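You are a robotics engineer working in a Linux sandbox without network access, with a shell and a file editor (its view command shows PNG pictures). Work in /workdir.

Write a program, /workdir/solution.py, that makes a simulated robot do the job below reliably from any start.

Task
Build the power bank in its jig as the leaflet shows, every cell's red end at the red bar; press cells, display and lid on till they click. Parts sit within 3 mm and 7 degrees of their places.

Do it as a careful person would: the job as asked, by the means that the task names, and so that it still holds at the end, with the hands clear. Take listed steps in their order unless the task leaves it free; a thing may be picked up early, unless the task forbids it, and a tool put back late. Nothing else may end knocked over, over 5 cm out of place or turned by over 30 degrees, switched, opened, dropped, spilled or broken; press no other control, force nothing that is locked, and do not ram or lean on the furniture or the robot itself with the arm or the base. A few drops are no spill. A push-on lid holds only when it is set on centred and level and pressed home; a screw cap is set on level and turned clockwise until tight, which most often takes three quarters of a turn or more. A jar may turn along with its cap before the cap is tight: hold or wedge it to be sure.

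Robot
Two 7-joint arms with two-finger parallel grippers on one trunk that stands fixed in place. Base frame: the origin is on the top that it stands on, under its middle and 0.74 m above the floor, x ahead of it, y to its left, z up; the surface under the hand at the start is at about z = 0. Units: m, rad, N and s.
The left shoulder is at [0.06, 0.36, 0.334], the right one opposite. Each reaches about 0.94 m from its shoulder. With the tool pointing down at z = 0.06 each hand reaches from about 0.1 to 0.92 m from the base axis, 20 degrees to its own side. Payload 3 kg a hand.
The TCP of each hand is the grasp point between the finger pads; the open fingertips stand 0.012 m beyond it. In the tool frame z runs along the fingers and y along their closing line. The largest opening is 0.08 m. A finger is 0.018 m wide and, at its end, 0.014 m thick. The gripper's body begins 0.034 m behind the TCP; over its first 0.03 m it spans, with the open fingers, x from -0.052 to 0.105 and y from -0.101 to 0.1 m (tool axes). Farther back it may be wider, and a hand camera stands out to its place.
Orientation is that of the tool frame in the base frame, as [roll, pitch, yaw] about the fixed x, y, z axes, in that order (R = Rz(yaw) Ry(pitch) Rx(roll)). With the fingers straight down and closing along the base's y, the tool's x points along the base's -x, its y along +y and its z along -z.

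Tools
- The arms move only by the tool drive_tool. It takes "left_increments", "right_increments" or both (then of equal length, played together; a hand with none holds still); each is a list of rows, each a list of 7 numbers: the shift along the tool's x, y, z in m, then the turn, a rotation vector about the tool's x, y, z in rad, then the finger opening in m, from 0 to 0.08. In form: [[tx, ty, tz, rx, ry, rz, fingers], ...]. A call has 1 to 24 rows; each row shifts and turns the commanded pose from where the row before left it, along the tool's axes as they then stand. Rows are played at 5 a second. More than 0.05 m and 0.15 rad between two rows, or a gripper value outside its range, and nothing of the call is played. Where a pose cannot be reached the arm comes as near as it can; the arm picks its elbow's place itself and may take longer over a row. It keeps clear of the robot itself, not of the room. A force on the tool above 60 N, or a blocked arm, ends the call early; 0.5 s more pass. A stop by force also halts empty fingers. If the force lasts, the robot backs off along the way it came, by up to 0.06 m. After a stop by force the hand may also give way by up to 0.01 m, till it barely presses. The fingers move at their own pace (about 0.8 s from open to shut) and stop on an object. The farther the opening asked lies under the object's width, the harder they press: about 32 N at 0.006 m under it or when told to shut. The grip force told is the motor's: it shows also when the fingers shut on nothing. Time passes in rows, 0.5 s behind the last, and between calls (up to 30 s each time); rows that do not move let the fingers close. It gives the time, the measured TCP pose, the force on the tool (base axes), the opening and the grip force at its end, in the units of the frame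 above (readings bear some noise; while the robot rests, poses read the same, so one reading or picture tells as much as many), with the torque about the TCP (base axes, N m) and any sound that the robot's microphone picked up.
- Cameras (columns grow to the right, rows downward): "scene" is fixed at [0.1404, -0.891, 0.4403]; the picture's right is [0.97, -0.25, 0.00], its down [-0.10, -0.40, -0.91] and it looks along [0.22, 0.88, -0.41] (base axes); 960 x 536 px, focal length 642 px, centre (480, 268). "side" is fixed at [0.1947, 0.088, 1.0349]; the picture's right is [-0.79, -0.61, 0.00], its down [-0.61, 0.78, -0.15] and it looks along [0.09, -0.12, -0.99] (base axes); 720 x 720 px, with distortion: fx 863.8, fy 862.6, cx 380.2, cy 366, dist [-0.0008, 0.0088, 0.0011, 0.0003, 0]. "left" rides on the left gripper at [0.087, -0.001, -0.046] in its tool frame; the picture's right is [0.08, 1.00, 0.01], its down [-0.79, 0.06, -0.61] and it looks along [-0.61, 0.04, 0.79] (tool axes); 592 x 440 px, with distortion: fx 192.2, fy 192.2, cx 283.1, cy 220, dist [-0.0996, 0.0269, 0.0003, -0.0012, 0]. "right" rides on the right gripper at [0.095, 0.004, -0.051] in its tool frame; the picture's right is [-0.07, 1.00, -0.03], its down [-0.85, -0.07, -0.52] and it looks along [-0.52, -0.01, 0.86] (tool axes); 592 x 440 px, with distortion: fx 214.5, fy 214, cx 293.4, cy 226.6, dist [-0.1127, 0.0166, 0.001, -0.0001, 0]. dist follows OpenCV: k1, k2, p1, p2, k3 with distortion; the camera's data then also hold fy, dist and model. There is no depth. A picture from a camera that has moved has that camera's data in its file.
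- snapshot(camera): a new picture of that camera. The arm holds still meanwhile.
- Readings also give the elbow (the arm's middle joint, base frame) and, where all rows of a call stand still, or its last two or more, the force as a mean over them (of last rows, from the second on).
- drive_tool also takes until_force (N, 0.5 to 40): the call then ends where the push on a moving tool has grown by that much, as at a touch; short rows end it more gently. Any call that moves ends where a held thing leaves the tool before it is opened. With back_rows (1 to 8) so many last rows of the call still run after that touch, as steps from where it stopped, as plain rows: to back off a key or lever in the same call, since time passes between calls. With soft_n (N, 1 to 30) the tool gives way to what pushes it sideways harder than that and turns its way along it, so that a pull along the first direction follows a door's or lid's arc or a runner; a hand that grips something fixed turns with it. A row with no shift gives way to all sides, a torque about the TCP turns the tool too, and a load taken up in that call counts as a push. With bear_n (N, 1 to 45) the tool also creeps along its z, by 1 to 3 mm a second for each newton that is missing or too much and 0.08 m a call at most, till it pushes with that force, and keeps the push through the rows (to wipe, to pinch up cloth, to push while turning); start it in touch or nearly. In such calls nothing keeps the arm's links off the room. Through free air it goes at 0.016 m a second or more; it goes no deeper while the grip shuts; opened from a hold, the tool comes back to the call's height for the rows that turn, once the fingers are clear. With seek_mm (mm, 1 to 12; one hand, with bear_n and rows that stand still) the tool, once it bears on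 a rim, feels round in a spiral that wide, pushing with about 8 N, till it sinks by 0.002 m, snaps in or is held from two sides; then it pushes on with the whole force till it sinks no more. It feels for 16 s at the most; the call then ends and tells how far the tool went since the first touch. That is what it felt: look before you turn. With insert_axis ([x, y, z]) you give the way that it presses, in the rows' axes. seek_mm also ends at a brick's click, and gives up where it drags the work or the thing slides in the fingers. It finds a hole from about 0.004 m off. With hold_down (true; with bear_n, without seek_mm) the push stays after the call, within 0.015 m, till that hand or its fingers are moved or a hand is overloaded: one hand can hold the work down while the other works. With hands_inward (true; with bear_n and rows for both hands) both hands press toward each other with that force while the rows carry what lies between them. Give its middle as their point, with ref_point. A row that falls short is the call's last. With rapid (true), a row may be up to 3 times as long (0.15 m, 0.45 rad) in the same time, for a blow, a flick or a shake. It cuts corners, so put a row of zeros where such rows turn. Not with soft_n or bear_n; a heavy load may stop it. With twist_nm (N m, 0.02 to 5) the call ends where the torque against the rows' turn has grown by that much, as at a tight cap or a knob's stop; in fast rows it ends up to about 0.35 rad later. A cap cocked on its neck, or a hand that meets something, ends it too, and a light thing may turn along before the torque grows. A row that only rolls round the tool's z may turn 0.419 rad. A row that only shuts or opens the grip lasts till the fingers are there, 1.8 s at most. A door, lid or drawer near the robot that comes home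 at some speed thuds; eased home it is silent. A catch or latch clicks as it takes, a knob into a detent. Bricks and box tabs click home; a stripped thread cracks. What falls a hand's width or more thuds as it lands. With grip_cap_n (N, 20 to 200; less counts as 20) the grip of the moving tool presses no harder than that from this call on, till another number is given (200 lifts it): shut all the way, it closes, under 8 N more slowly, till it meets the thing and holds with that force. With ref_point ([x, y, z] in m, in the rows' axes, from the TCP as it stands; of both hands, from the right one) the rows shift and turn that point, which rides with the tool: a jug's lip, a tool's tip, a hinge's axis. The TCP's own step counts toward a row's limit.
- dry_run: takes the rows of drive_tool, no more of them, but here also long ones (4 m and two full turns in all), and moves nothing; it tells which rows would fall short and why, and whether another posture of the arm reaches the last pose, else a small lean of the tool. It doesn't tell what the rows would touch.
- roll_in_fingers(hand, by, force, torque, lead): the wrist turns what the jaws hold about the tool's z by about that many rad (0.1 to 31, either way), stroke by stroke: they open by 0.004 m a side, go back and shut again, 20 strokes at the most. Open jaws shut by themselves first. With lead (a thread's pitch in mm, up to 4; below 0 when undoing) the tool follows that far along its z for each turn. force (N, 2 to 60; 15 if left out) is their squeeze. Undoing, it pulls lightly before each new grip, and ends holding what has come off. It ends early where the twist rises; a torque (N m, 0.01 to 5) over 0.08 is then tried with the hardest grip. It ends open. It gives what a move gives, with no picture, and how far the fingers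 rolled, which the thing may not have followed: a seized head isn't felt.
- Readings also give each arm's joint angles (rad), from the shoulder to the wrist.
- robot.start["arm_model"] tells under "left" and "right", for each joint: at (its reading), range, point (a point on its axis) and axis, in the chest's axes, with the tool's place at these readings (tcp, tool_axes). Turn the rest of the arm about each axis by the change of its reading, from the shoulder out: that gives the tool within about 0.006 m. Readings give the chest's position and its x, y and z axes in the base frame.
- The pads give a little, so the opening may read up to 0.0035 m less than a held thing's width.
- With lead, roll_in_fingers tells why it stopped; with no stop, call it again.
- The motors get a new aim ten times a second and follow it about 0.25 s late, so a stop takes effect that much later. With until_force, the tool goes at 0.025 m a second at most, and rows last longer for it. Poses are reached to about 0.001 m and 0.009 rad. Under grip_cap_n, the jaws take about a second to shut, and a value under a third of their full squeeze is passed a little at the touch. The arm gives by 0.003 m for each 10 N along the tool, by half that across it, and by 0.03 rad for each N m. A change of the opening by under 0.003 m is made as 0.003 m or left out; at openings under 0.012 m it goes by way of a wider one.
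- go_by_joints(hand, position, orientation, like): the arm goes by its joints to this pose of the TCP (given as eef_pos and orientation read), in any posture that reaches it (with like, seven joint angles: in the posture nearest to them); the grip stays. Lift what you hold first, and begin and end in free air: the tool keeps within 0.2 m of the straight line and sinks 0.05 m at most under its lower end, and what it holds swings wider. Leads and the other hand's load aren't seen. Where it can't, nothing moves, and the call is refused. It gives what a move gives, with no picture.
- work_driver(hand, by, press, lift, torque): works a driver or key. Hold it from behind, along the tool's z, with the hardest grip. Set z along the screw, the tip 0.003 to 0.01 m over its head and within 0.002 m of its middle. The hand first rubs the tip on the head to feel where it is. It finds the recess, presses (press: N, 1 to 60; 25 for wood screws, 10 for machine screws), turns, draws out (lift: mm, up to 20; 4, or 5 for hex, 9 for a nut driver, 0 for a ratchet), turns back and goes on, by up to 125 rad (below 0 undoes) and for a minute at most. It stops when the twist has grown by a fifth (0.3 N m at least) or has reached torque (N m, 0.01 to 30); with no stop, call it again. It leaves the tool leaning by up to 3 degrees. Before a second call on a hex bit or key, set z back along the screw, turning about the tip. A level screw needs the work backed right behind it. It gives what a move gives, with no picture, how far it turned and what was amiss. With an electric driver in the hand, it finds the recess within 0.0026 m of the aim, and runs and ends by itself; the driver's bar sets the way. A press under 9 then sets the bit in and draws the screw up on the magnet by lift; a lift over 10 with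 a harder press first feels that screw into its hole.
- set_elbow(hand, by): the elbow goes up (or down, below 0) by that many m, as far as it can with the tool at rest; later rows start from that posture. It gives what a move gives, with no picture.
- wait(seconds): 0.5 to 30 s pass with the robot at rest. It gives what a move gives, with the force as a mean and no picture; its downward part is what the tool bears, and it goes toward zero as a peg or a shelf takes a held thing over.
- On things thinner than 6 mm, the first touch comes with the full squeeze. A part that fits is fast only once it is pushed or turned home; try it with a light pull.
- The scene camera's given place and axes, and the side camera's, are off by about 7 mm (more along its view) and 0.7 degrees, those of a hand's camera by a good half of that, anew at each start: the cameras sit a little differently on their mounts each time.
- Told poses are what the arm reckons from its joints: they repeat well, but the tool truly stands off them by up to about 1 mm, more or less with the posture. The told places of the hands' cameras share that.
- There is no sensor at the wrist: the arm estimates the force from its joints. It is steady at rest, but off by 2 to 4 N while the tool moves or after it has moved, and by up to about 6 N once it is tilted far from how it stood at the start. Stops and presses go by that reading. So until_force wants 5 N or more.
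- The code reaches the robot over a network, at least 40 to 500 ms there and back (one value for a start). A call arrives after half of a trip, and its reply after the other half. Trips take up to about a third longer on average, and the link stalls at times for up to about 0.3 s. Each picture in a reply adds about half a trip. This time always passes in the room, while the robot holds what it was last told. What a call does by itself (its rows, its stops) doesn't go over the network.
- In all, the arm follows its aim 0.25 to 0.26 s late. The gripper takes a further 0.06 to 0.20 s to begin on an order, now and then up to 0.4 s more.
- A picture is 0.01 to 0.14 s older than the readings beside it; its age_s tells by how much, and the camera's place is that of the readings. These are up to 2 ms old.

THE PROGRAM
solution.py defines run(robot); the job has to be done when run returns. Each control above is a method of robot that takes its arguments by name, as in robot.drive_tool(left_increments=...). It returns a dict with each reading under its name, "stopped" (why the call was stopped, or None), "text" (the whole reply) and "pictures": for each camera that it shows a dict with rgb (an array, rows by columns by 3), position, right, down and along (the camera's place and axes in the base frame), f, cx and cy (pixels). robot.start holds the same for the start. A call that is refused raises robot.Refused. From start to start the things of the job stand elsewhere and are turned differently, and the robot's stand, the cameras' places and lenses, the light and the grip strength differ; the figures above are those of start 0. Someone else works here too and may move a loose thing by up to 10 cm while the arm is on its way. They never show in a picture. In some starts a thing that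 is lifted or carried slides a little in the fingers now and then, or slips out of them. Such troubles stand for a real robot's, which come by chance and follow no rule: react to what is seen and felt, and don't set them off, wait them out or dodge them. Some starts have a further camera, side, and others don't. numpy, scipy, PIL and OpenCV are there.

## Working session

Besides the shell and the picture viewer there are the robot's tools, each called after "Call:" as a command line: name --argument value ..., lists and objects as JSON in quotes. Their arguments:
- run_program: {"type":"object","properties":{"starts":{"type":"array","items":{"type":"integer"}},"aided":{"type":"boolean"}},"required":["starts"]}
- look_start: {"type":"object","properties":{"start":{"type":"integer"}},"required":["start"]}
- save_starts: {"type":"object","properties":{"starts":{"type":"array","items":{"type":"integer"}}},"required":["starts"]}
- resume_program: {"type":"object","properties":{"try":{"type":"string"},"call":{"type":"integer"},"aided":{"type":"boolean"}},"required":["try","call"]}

Start 0 reads:
clock: 0.0
left_eef_pos: [0.6168, 0.1185, 0.2707]
left_orientation: [-3.142, 0.0, 3.142]
left_wrist_force: [0.0, -0.1, 0.1]
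left_wrist_torque: [0.01, -0.01, 0.0]
left_finger_gap: 0.0799
left_gripper_force: 0.1
left_joint angles: [0.314, 0.236, 0.101, 1.925, -0.028, 0.983, 0.429]
left_elbow: [0.2029, 0.305, 0.6221]
right_eef_pos: [0.45, -0.3185, 0.261]
right_orientation: [-3.14, 0.0, -3.138]
right_wrist_force: [-0.1, 0.0, 0.1]
right_wrist_torque: [0.0, 0.0, 0.01]
right_finger_gap: 0.0799
right_gripper_force: 0.0
right_joint angles: [0.03, -0.377, 0.079, 2.665, 0.037, 0.853, 0.075]
right_elbow: [0.0198, -0.3551, 0.6579]
chest position: [0.0, -0.0001, 0.334]
chest axes: [[1.0, 0.0002, 0.0], [-0.0002, 1.0, 0.0], [0.0, 0.0, 1.0]]
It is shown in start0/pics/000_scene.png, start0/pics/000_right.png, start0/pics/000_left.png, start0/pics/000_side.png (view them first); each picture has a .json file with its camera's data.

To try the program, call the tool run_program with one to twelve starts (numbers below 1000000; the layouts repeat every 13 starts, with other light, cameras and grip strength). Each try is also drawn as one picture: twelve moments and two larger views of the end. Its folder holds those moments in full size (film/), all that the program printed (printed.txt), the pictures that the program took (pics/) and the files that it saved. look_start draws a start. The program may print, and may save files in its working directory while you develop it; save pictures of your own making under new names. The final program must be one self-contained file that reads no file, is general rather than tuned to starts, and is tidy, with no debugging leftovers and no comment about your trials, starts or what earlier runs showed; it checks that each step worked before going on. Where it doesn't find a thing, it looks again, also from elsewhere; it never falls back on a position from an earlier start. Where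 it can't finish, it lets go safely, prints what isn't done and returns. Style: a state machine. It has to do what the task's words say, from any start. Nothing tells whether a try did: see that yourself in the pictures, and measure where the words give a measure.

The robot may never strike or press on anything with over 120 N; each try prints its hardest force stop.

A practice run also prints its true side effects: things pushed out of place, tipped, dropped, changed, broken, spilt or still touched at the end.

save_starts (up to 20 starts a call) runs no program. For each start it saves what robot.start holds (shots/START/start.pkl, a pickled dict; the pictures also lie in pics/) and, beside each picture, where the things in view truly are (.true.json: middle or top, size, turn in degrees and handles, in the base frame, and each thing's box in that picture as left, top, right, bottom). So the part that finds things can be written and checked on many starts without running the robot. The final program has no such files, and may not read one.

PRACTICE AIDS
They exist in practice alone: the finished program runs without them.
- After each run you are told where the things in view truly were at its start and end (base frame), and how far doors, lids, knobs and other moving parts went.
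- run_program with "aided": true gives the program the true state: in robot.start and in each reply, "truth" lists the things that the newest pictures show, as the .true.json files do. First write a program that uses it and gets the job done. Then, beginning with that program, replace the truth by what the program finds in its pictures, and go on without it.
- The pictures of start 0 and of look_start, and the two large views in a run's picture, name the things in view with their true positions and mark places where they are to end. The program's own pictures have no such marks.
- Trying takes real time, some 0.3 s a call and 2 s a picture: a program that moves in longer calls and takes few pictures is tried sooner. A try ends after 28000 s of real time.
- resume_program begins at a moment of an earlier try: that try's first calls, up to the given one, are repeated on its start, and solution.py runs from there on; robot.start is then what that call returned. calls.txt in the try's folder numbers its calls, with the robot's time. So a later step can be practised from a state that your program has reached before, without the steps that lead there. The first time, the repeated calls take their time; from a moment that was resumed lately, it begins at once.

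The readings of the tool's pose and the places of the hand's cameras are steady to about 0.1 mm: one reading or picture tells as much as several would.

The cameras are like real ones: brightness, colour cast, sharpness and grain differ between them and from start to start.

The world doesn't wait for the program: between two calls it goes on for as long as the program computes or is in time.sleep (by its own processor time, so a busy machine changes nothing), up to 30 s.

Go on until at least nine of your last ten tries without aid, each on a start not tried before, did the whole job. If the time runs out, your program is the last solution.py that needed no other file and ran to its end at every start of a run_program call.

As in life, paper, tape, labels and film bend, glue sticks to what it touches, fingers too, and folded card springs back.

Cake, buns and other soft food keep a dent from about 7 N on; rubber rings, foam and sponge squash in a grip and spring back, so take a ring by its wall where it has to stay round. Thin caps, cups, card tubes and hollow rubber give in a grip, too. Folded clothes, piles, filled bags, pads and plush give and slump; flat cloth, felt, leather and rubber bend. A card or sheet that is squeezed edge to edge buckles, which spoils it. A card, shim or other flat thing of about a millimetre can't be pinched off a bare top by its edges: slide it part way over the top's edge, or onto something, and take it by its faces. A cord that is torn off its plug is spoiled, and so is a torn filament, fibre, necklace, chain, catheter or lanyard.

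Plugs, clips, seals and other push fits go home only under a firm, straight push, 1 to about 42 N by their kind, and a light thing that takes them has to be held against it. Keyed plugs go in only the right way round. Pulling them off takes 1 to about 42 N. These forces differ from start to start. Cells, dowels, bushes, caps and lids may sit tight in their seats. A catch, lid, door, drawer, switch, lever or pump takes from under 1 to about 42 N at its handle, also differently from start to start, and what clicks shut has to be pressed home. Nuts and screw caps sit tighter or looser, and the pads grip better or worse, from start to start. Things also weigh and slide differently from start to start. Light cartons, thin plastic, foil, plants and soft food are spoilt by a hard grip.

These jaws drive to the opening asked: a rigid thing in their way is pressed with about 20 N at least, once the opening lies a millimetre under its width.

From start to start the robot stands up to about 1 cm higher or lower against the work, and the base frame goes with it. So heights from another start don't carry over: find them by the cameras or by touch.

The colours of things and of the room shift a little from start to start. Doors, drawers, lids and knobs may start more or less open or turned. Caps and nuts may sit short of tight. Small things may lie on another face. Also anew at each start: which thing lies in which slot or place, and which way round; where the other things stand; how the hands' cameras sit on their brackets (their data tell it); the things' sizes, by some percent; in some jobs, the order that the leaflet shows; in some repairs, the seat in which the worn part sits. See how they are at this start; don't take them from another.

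```bash
cd /workdir; ls -laR . | head -50; for f in start0/pics/*.json; do echo $f; cat $f; echo; done; nproc; free -g; python3 -c "import cv2, scipy, numpy; print(cv2.__version__, scipy.__version__, numpy.__version__)"; python3 --version; pip list 2>/dev/null
```

```text
.:
total 16
drwxr-xr-x  4 agent agent 4096 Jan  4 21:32 .
drwxr-xr-x 22 root  root  4096 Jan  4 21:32 ..
drwxr-xr-x  2 agent agent 4096 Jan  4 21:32 pics
drwxr-xr-x  3 agent agent 4096 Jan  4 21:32 start0

./pics:
total 8
drwxr-xr-x 2 agent agent 4096 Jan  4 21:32 .
drwxr-xr-x 4 agent agent 4096 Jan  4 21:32 ..

./start0:
total 12
drwxr-xr-x 3 agent agent 4096 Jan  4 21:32 .
drwxr-xr-x 4 agent agent 4096 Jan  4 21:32 ..
drwxr-xr-x 2 agent agent 4096 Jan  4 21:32 pics

./start0/pics:
total 2036
drwxr-xr-x 2 agent agent   4096 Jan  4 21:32 .
drwxr-xr-x 3 agent agent   4096 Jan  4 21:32 ..
-rw-r--r-- 1 agent agent    277 Jan  1  1970 000_left.json
-rw-r--r-- 1 agent agent 347037 Jan  1  1970 000_left.png
-rw-r--r-- 1 agent agent    276 Jan  1  1970 000_right.json
-rw-r--r-- 1 agent agent 321724 Jan  1  1970 000_right.png
-rw-r--r-- 1 agent agent    197 Jan  1  1970 000_scene.json
-rw-r--r-- 1 agent agent 684774 Jan  1  1970 000_scene.png
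-rw-r--r-- 1 agent agent    275 Jan  1  1970 000_side.json
-rw-r--r-- 1 agent agent 697002 Jan  1  1970 000_side.png
start0/pics/000_left.json
{"position": [0.5294, 0.1178, 0.3169], "right": [-0.0762, 0.997, -0.0087], "down": [0.7876, 0.0655, 0.6126], "along": [0.6114, 0.0398, -0.7904], "f": 192.2, "cx": 283.1, "cy": 220.0, "fy": 192.2, "dist": [-0.0996, 0.0269, 0.0003, -0.0012, 0], "model": "radial", "age_s": 0.043}
start0/pics/000_right.json
{"position": [0.355, -0.3153, 0.3134], "right": [0.0658, 0.9975, 0.0252], "down": [0.8528, -0.0693, 0.5175], "along": [0.518, -0.0126, -0.8553], "f": 214.5, "cx": 293.4, "cy": 226.6, "fy": 214.0, "dist": [-0.1127, 0.0166, 0.001, -0.0001, 0], "model": "radial", "age_s": 0.022}
start0/pics/000_scene.json
{"position": [0.1404, -0.891, 0.4403], "right": [0.9691, -0.2468, 0.0], "down": [-0.1016, -0.3989, -0.9113], "along": [0.2249, 0.8831, -0.4117], "f": 641.5, "cx": 480.0, "cy": 268.0, "age_s": 0.12}
start0/pics/000_side.json
{"position": [0.1947, 0.088, 1.0349], "right": [-0.7897, -0.6134, 0.0], "down": [-0.6062, 0.7804, -0.1534], "along": [0.0941, -0.1211, -0.9882], "f": 863.8, "cx": 380.2, "cy": 366.0, "fy": 862.6, "dist": [-0.0008, 0.0088, 0.0011, 0.0003, 0], "model": "radial", "age_s": 0.11}
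2
               total        used        free      shared  buff/cache   available
Mem:               3           0           3           0           0           3
Swap:              0           0           0
4.12.0 1.16.1 2.3.5
Python 3.13.15
```

View /workdir/start0/pics/000_scene.png

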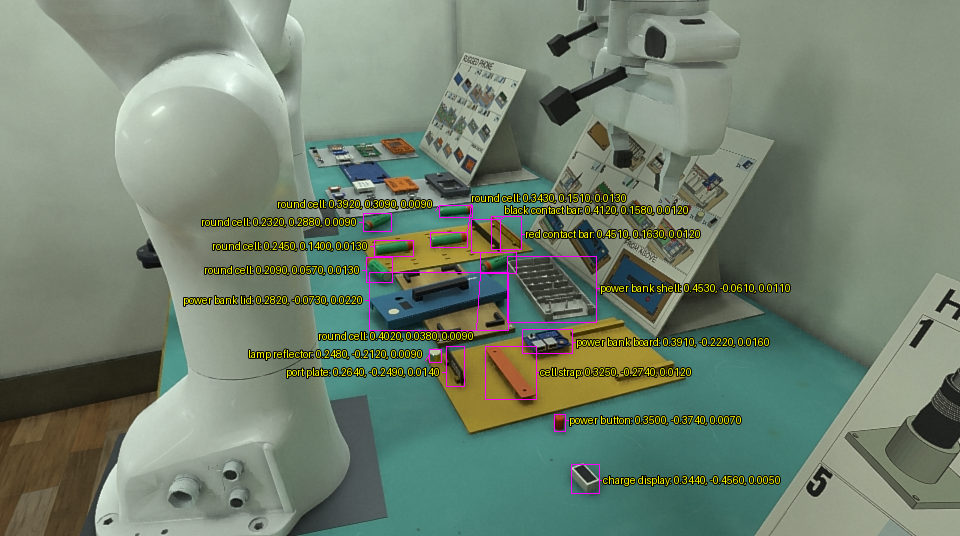

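View /workdir/start0/pics/000_right.png

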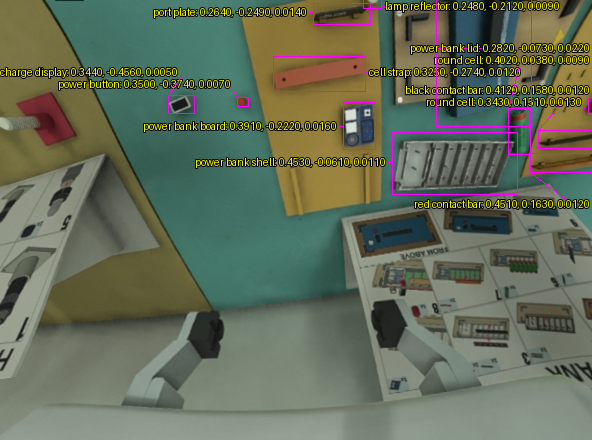

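View /workdir/start0/pics/000_left.png

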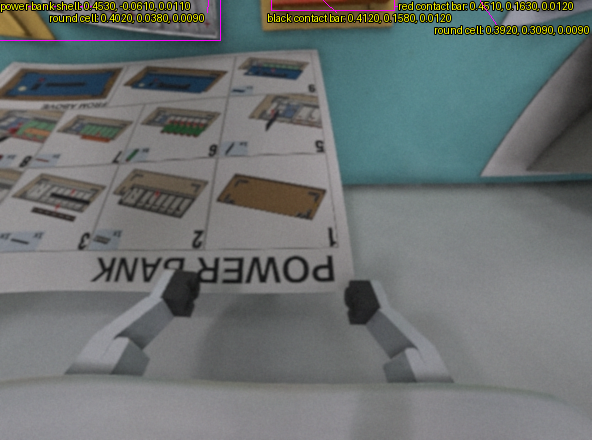

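View /workdir/start0/pics/000_side.png

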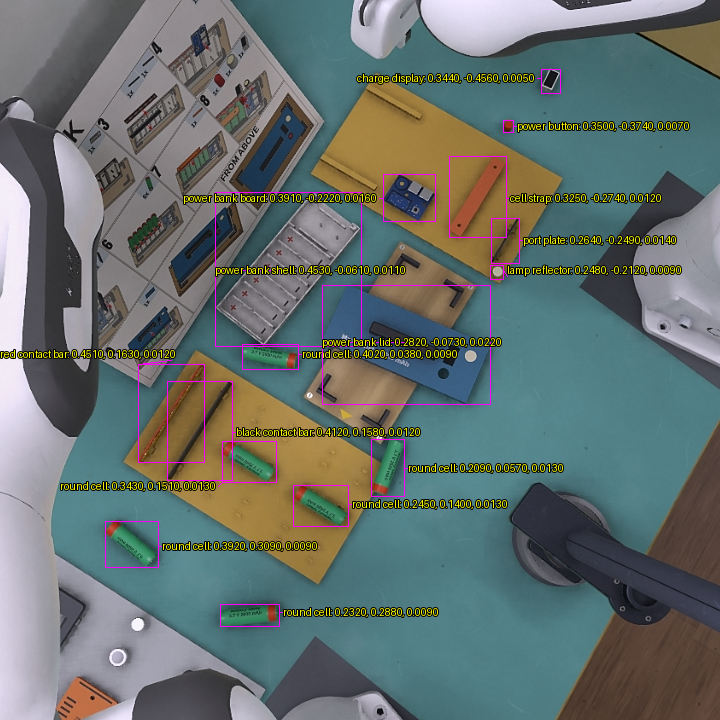

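Call:
save_starts --starts '[0,1,2,3,4,5,6,7,8,9,10,11,12,13,14,15,16,17,18,19]'

```text
shots/0: start.pkl, pics/000_scene.true.json, pics/000_right.true.json, pics/000_left.true.json, pics/000_side.true.json
shots/1: start.pkl, pics/000_scene.true.json, pics/000_right.true.json, pics/000_left.true.json, pics/000_side.true.json
shots/2: start.pkl, pics/000_scene.true.json, pics/000_right.true.json, pics/000_left.true.json, pics/000_side.true.json
shots/3: start.pkl, pics/000_scene.true.json, pics/000_right.true.json, pics/000_left.true.json, pics/000_side.true.json
shots/4: start.pkl, pics/000_scene.true.json, pics/000_right.true.json, pics/000_left.true.json, pics/000_side.true.json
shots/5: start.pkl, pics/000_scene.true.json, pics/000_right.true.json, pics/000_left.true.json, pics/000_side.true.json
shots/6: start.pkl, pics/000_scene.true.json, pics/000_right.true.json, pics/000_left.true.json, pics/000_side.true.json
shots/7: start.pkl, pics/000_scene.true.json, pics/000_right.true.json, pics/000_left.true.json, pics/000_side.true.json
shots/8: start.pkl, pics/000_scene.true.json, pics/000_right.true.json, pics/000_left.true.json, pics/000_side.true.json
shots/9: start.pkl, pics/000_scene.true.json, pics/000_right.true.json, pics/000_left.true.json, pics/000_side.true.json
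shots/10: start.pkl, pics/000_scene.true.json, pics/000_right.true.json, pics/000_left.true.json, pics/000_side.true.json
shots/11: start.pkl, pics/000_scene.true.json, pics/000_right.true.json, pics/000_left.true.json, pics/000_side.true.json
shots/12: start.pkl, pics/000_scene.true.json, pics/000_right.true.json, pics/000_left.true.json, pics/000_side.true.json
shots/13: start.pkl, pics/000_scene.true.json, pics/000_right.true.json, pics/000_left.true.json, pics/000_side.true.json
shots/14: start.pkl, pics/000_scene.true.json, pics/000_right.true.json, pics/000_left.true.json, pics/000_side.true.json
shots/15: start.pkl, pics/000_scene.true.json, pics/000_right.true.json, pics/000_left.true.json, pics/000_side.true.json
shots/16: start.pkl, pics/000_scene.true.json, pics/000_right.true.json, pics/000_left.true.json, pics/000_side.true.json
shots/17: start.pkl, pics/000_scene.true.json, pics/000_right.true.json, pics/000_left.true.json, pics/000_side.true.json
shots/18: start.pkl, pics/000_scene.true.json, pics/000_right.true.json, pics/000_left.true.json, pics/000_side.true.json
shots/19: start.pkl, pics/000_scene.true.json, pics/000_right.true.json, pics/000_left.true.json, pics/000_side.true.json
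```

```bash
cd /workdir; ls -la shots/0 shots/0/pics; cat shots/0/pics/000_side.true.json; echo; python3 -c "
import pickle
d=pickle.load(open('shots/0/start.pkl','rb'))
for k,v in d.items():
    if k=='pictures':
        for c,p in v.items(): print(c,{a:(b.shape if hasattr(b,'shape') else b) for a,b in p.items()})
    else: print(k,repr(v))
"
```

```text
shots/0:
total 4572
drwxr-xr-x  3 agent agent    4096 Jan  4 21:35 .
drwxr-xr-x 22 agent agent    4096 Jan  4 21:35 ..
drwxr-xr-x  2 agent agent    4096 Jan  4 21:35 pics
-rw-r--r--  1 agent agent 4667168 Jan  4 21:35 start.pkl

shots/0/pics:
total 2060
drwxr-xr-x 2 agent agent   4096 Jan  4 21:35 .
drwxr-xr-x 3 agent agent   4096 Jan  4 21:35 ..
-rw-r--r-- 1 agent agent    277 Jan  1  1970 000_left.json
-rw-r--r-- 1 agent agent 358645 Jan  1  1970 000_left.png
-rw-r--r-- 1 agent agent   2491 Jan  1  1970 000_left.true.json
-rw-r--r-- 1 agent agent    276 Jan  1  1970 000_right.json
-rw-r--r-- 1 agent agent 310466 Jan  1  1970 000_right.png
-rw-r--r-- 1 agent agent   2684 Jan  1  1970 000_right.true.json
-rw-r--r-- 1 agent agent    197 Jan  1  1970 000_scene.json
-rw-r--r-- 1 agent agent 688893 Jan  1  1970 000_scene.png
-rw-r--r-- 1 agent agent   2811 Jan  1  1970 000_scene.true.json
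-rw-r--r-- 1 agent agent    275 Jan  1  1970 000_side.json
-rw-r--r-- 1 agent agent 703149 Jan  1  1970 000_side.png
-rw-r--r-- 1 agent agent   2809 Jan  1  1970 000_side.true.json
{"time_s": 0.0, "things": [{"name": "power bank shell", "centre": [0.453, -0.061, 0.011], "size": [0.186, 0.075, 0.023], "yaw": -91.0, "tilt": 0, "foot_top_z": [0.0, 0.023], "box": [215, 192, 361, 346]}, {"name": "red contact bar", "centre": [0.451, 0.163, 0.012], "size": [0.134, 0.002, 0.017], "yaw": -84.0, "tilt": 0, "foot_top_z": [0.004, 0.021], "box": [138, 364, 204, 462]}, {"name": "black contact bar", "centre": [0.412, 0.158, 0.012], "size": [0.134, 0.002, 0.017], "yaw": -84.0, "tilt": 0, "foot_top_z": [0.004, 0.021], "box": [167, 381, 232, 480]}, {"name": "power bank board", "centre": [0.391, -0.222, 0.016], "size": [0.04, 0.052, 0.01], "yaw": -84.0, "tilt": 0, "foot_top_z": [0.011, 0.021], "box": [383, 174, 435, 221]}, {"name": "port plate", "centre": [0.264, -0.249, 0.014], "size": [0.002, 0.058, 0.02], "yaw": 6.0, "tilt": 0, "foot_top_z": [0.004, 0.024], "box": [491, 218, 519, 263]}, {"name": "cell strap", "centre": [0.325, -0.274, 0.012], "size": [0.111, 0.018, 0.002], "yaw": -84.0, "tilt": 0, "foot_top_z": [0.011, 0.013], "box": [449, 156, 506, 237]}, {"name": "lamp reflector", "centre": [0.248, -0.212, 0.009], "size": [0.015, 0.015, 0.01], "yaw": 105.0, "tilt": 0, "foot_top_z": [0.004, 0.014], "box": [490, 265, 503, 279]}, {"name": "power button", "centre": [0.35, -0.374, 0.007], "size": [0.011, 0.011, 0.013], "yaw": 166.0, "tilt": 0, "foot_top_z": [0.0, 0.013], "box": [503, 120, 513, 132]}, {"name": "round cell", "centre": [0.392, 0.309, 0.009], "size": [0.018, 0.064, 0.018], "yaw": -90.0, "tilt": 9, "foot_top_z": [-0.002, 0.019], "box": [105, 521, 158, 567]}, {"name": "round cell",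 "centre": [0.343, 0.151, 0.013], "size": [0.018, 0.064, 0.018], "yaw": -84.0, "tilt": 4, "foot_top_z": [0.003, 0.023], "box": [222, 441, 276, 482]}, {"name": "round cell", "centre": [0.402, 0.038, 0.009], "size": [0.018, 0.064, 0.018], "yaw": 116.0, "tilt": 9, "foot_top_z": [-0.002, 0.019], "box": [242, 344, 298, 369]}, {"name": "round cell", "centre": [0.232, 0.288, 0.009], "size": [0.018, 0.064, 0.018], "yaw": 134.0, "tilt": 9, "foot_top_z": [-0.002, 0.019], "box": [220, 604, 279, 626]}, {"name": "round cell", "centre": [0.245, 0.14, 0.013], "size": [0.018, 0.064, 0.018], "yaw": -84.0, "tilt": 4, "foot_top_z": [0.003, 0.023], "box": [293, 485, 348, 526]}, {"name": "round cell", "centre": [0.209, 0.057, 0.013], "size": [0.018, 0.064, 0.018], "yaw": 17.0, "tilt": 9, "foot_top_z": [0.002, 0.023], "box": [371, 439, 404, 496]}, {"name": "charge display", "centre": [0.344, -0.456, 0.005], "size": [0.014, 0.026, 0.01], "yaw": 12.0, "tilt": 0, "foot_top_z": [0.0, 0.01], "box": [541, 69, 560, 93]}, {"name": "power bank lid", "centre": [0.282, -0.073, 0.022], "size": [0.186, 0.075, 0.029], "yaw": -166.0, "tilt": 0, "foot_top_z": [0.008, 0.037], "box": [322, 285, 490, 404]}]}
stopped None
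text 'clock: 0.0\nleft_eef_pos: [0.6168, 0.1185, 0.2707]\nleft_orientation: [-3.142, 0.0, 3.142]\nleft_wrist_force: [0.0, -0.1, 0.1]\nleft_wrist_torque: [0.01, -0.01, 0.0]\nleft_finger_gap: 0.0799\nleft_gripper_force: 0.1\nleft_joint angles: [0.314, 0.236, 0.101, 1.925, -0.028, 0.983, 0.429]\nleft_elbow: [0.2029, 0.305, 0.6221]\nright_eef_pos: [0.45, -0.3185, 0.261]\nright_orientation: [-3.14, 0.0, -3.138]\nright_wrist_force: [-0.1, 0.0, 0.1]\nright_wrist_torque: [0.0, 0.0, 0.01]\nright_finger_gap: 0.0799\nright_gripper_force: 0.0\nright_joint angles: [0.03, -0.377, 0.079, 2.665, 0.037, 0.853, 0.075]\nright_elbow: [0.0198, -0.3551, 0.6579]\nchest position: [0.0, -0.0001, 0.334]\nchest axes: [[1.0, 0.0002, 0.0], [-0.0002, 1.0, 0.0], [0.0, 0.0, 1.0]]'
clock 0.0
left_eef_pos [0.6168, 0.1185, 0.2707]
left_orientation [-3.142, 0.0, 3.142]
left_wrist_force [0.0, -0.1, 0.1]
left_wrist_torque [0.01, -0.01, 0.0]
left_finger_gap 0.0799
left_gripper_force 0.1
left_joint angles [0.314, 0.236, 0.101, 1.925, -0.028, 0.983, 0.429]
left_elbow [0.2029, 0.305, 0.6221]
right_eef_pos [0.45, -0.3185, 0.261]
right_orientation [-3.14, 0.0, -3.138]
right_wrist_force [-0.1, 0.0, 0.1]
right_wrist_torque [0.0, 0.0, 0.01]
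right_finger_gap 0.0799
right_gripper_force 0.0
right_joint angles [0.03, -0.377, 0.079, 2.665, 0.037, 0.853, 0.075]
right_elbow [0.0198, -0.3551, 0.6579]
chest position [0.0, -0.0001, 0.334]
chest axes [[1.0, 0.0002, 0.0], [-0.0002, 1.0, 0.0], [0.0, 0.0, 1.0]]
scene {'position': (3,), 'right': (3,), 'down': (3,), 'along': (3,), 'f': 641.5, 'cx': 480.0, 'cy': 268.0, 'age_s': 0.12, 'rgb': (536, 960, 3)}
right {'position': (3,), 'right': (3,), 'down': (3,), 'along': (3,), 'f': 214.5, 'cx': 293.4, 'cy': 226.6, 'fy': 214.0, 'dist': (5,), 'model': 'radial', 'age_s': 0.022, 'rgb': (440, 592, 3)}
left {'position': (3,), 'right': (3,), 'down': (3,), 'along': (3,), 'f': 192.2, 'cx': 283.1, 'cy': 220.0, 'fy': 192.2, 'dist': (5,), 'model': 'radial', 'age_s': 0.043, 'rgb': (440, 592, 3)}
side {'position': (3,), 'right': (3,), 'down': (3,), 'along': (3,), 'f': 863.8, 'cx': 380.2, 'cy': 366.0, 'fy': 862.6, 'dist': (5,), 'model': 'radial', 'age_s': 0.11, 'rgb': (720, 720, 3)}
arm_model {'left': {'at': [0.31486, 0.23579, 0.10088, 1.92475, -0.02845, 0.98262, 0.429], 'range': [[-2.86234, 2.86234], [-1.72788, 1.72788], [-2.86234, 2.86234], [0.10472, 3.03687], [-2.86234, 2.86234], [-0.57596, 3.12414], [-3.64774, 2.07694]], 'point': [[0.06, 0.36, 0.0], [0.06, 0.36, 0.0], [0.1302, 0.3371, 0.3073], [0.2035, 0.3045, 0.2881], [0.5367, 0.1549, 0.1436], [0.5367, 0.1549, 0.1436], [0.6167, 0.1184, 0.0366]], 'axis': [[0.0, 0.0, -1.0], [0.3096, 0.9509, 0.0], [-0.2221, 0.0723, -0.9723], [0.4011, 0.9157, -0.0235], [-0.7567, 0.3457, 0.555], [0.4156, 0.9095, 0.0002], [0.0, -0.0002, 1.0]], 'slides': [False, False, False, False, False, False, False], 'tcp': [0.6167, 0.1184, -0.0634], 'tool_axes': [[-1.0, -0.0004, 0.0], [-0.0004, 1.0, 0.0002], [0.0, 0.0002, -1.0]]}, 'right': {'at': [0.0295, -0.37751, 0.07837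, 2.66442, 0.03683, 0.85364, 0.07522], 'range': [[-2.86234, 2.86234], [-1.72788, 1.72788], [-2.86234, 2.86234], [0.10472, 3.03687], [-2.86234, 2.86234], [-0.57596, 3.12414], [-3.64774, 2.07694]], 'point': [[0.06, -0.36, 0.0], [0.06, -0.36, 0.0], [-0.0565, -0.3634, 0.2938], [0.0198, -0.3547, 0.3241], [0.3622, -0.3251, 0.134], [0.3622, -0.3251, 0.134], [0.4499, -0.3183, 0.027]], 'axis': [[0.0, 0.0, 1.0], [-0.0294, 0.9996, 0.0], [-0.3685, -0.0108, 0.9296], [-0.1021, 0.9944, -0.0289], [0.7517, 0.0581, -0.657], [-0.0781, 0.9969, -0.0011], [0.0004, -0.0011, -1.0]], 'slides': [False, False, False, False, False, False, False], 'tcp': [0.45, -0.3184, -0.073], 'tool_axes': [[-1.0, -0.003, -0.0004], [-0.003, 1.0, -0.0011], [0.0004, -0.0011, -1.0]]}}
```

```bash
cd /workdir; mkdir -p v; python3 -c "
import cv2, numpy as np
for g in range(3):
    ims=[]
    for s in range(6*g,6*g+6):
        im=cv2.imread(f'shots/{s}/pics/000_side.png'); print(s,im.shape)
        h,w=im.shape[:2]; k=640/max(h,w)
        im=cv2.resize(im,None,fx=k,fy=k,interpolation=cv2.INTER_AREA)
        c=np.zeros((640,640,3),np.uint8); c[:im.shape[0],:im.shape[1]]=im
        cv2.putText(c,str(s),(5,25),0,1,(0,0,255),2)
        ims.append(c)
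    cv2.imwrite(f'v/side{g}.png',np.vstack([np.hstack(ims[:3]),np.hstack(ims[3:])]))
"
```

```text
0 (720, 720, 3)
1 (720, 720, 3)
2 (720, 720, 3)
3 (720, 720, 3)
4 (720, 720, 3)
5 (720, 720, 3)
6 (720, 720, 3)
7 (720, 720, 3)
8 (720, 720, 3)
9 (720, 720, 3)
10 (720, 720, 3)
11 (720, 720, 3)
12 (720, 720, 3)
13 (720, 720, 3)
14 (720, 720, 3)
15 (720, 720, 3)
16 (720, 720, 3)
17 (720, 720, 3)
```

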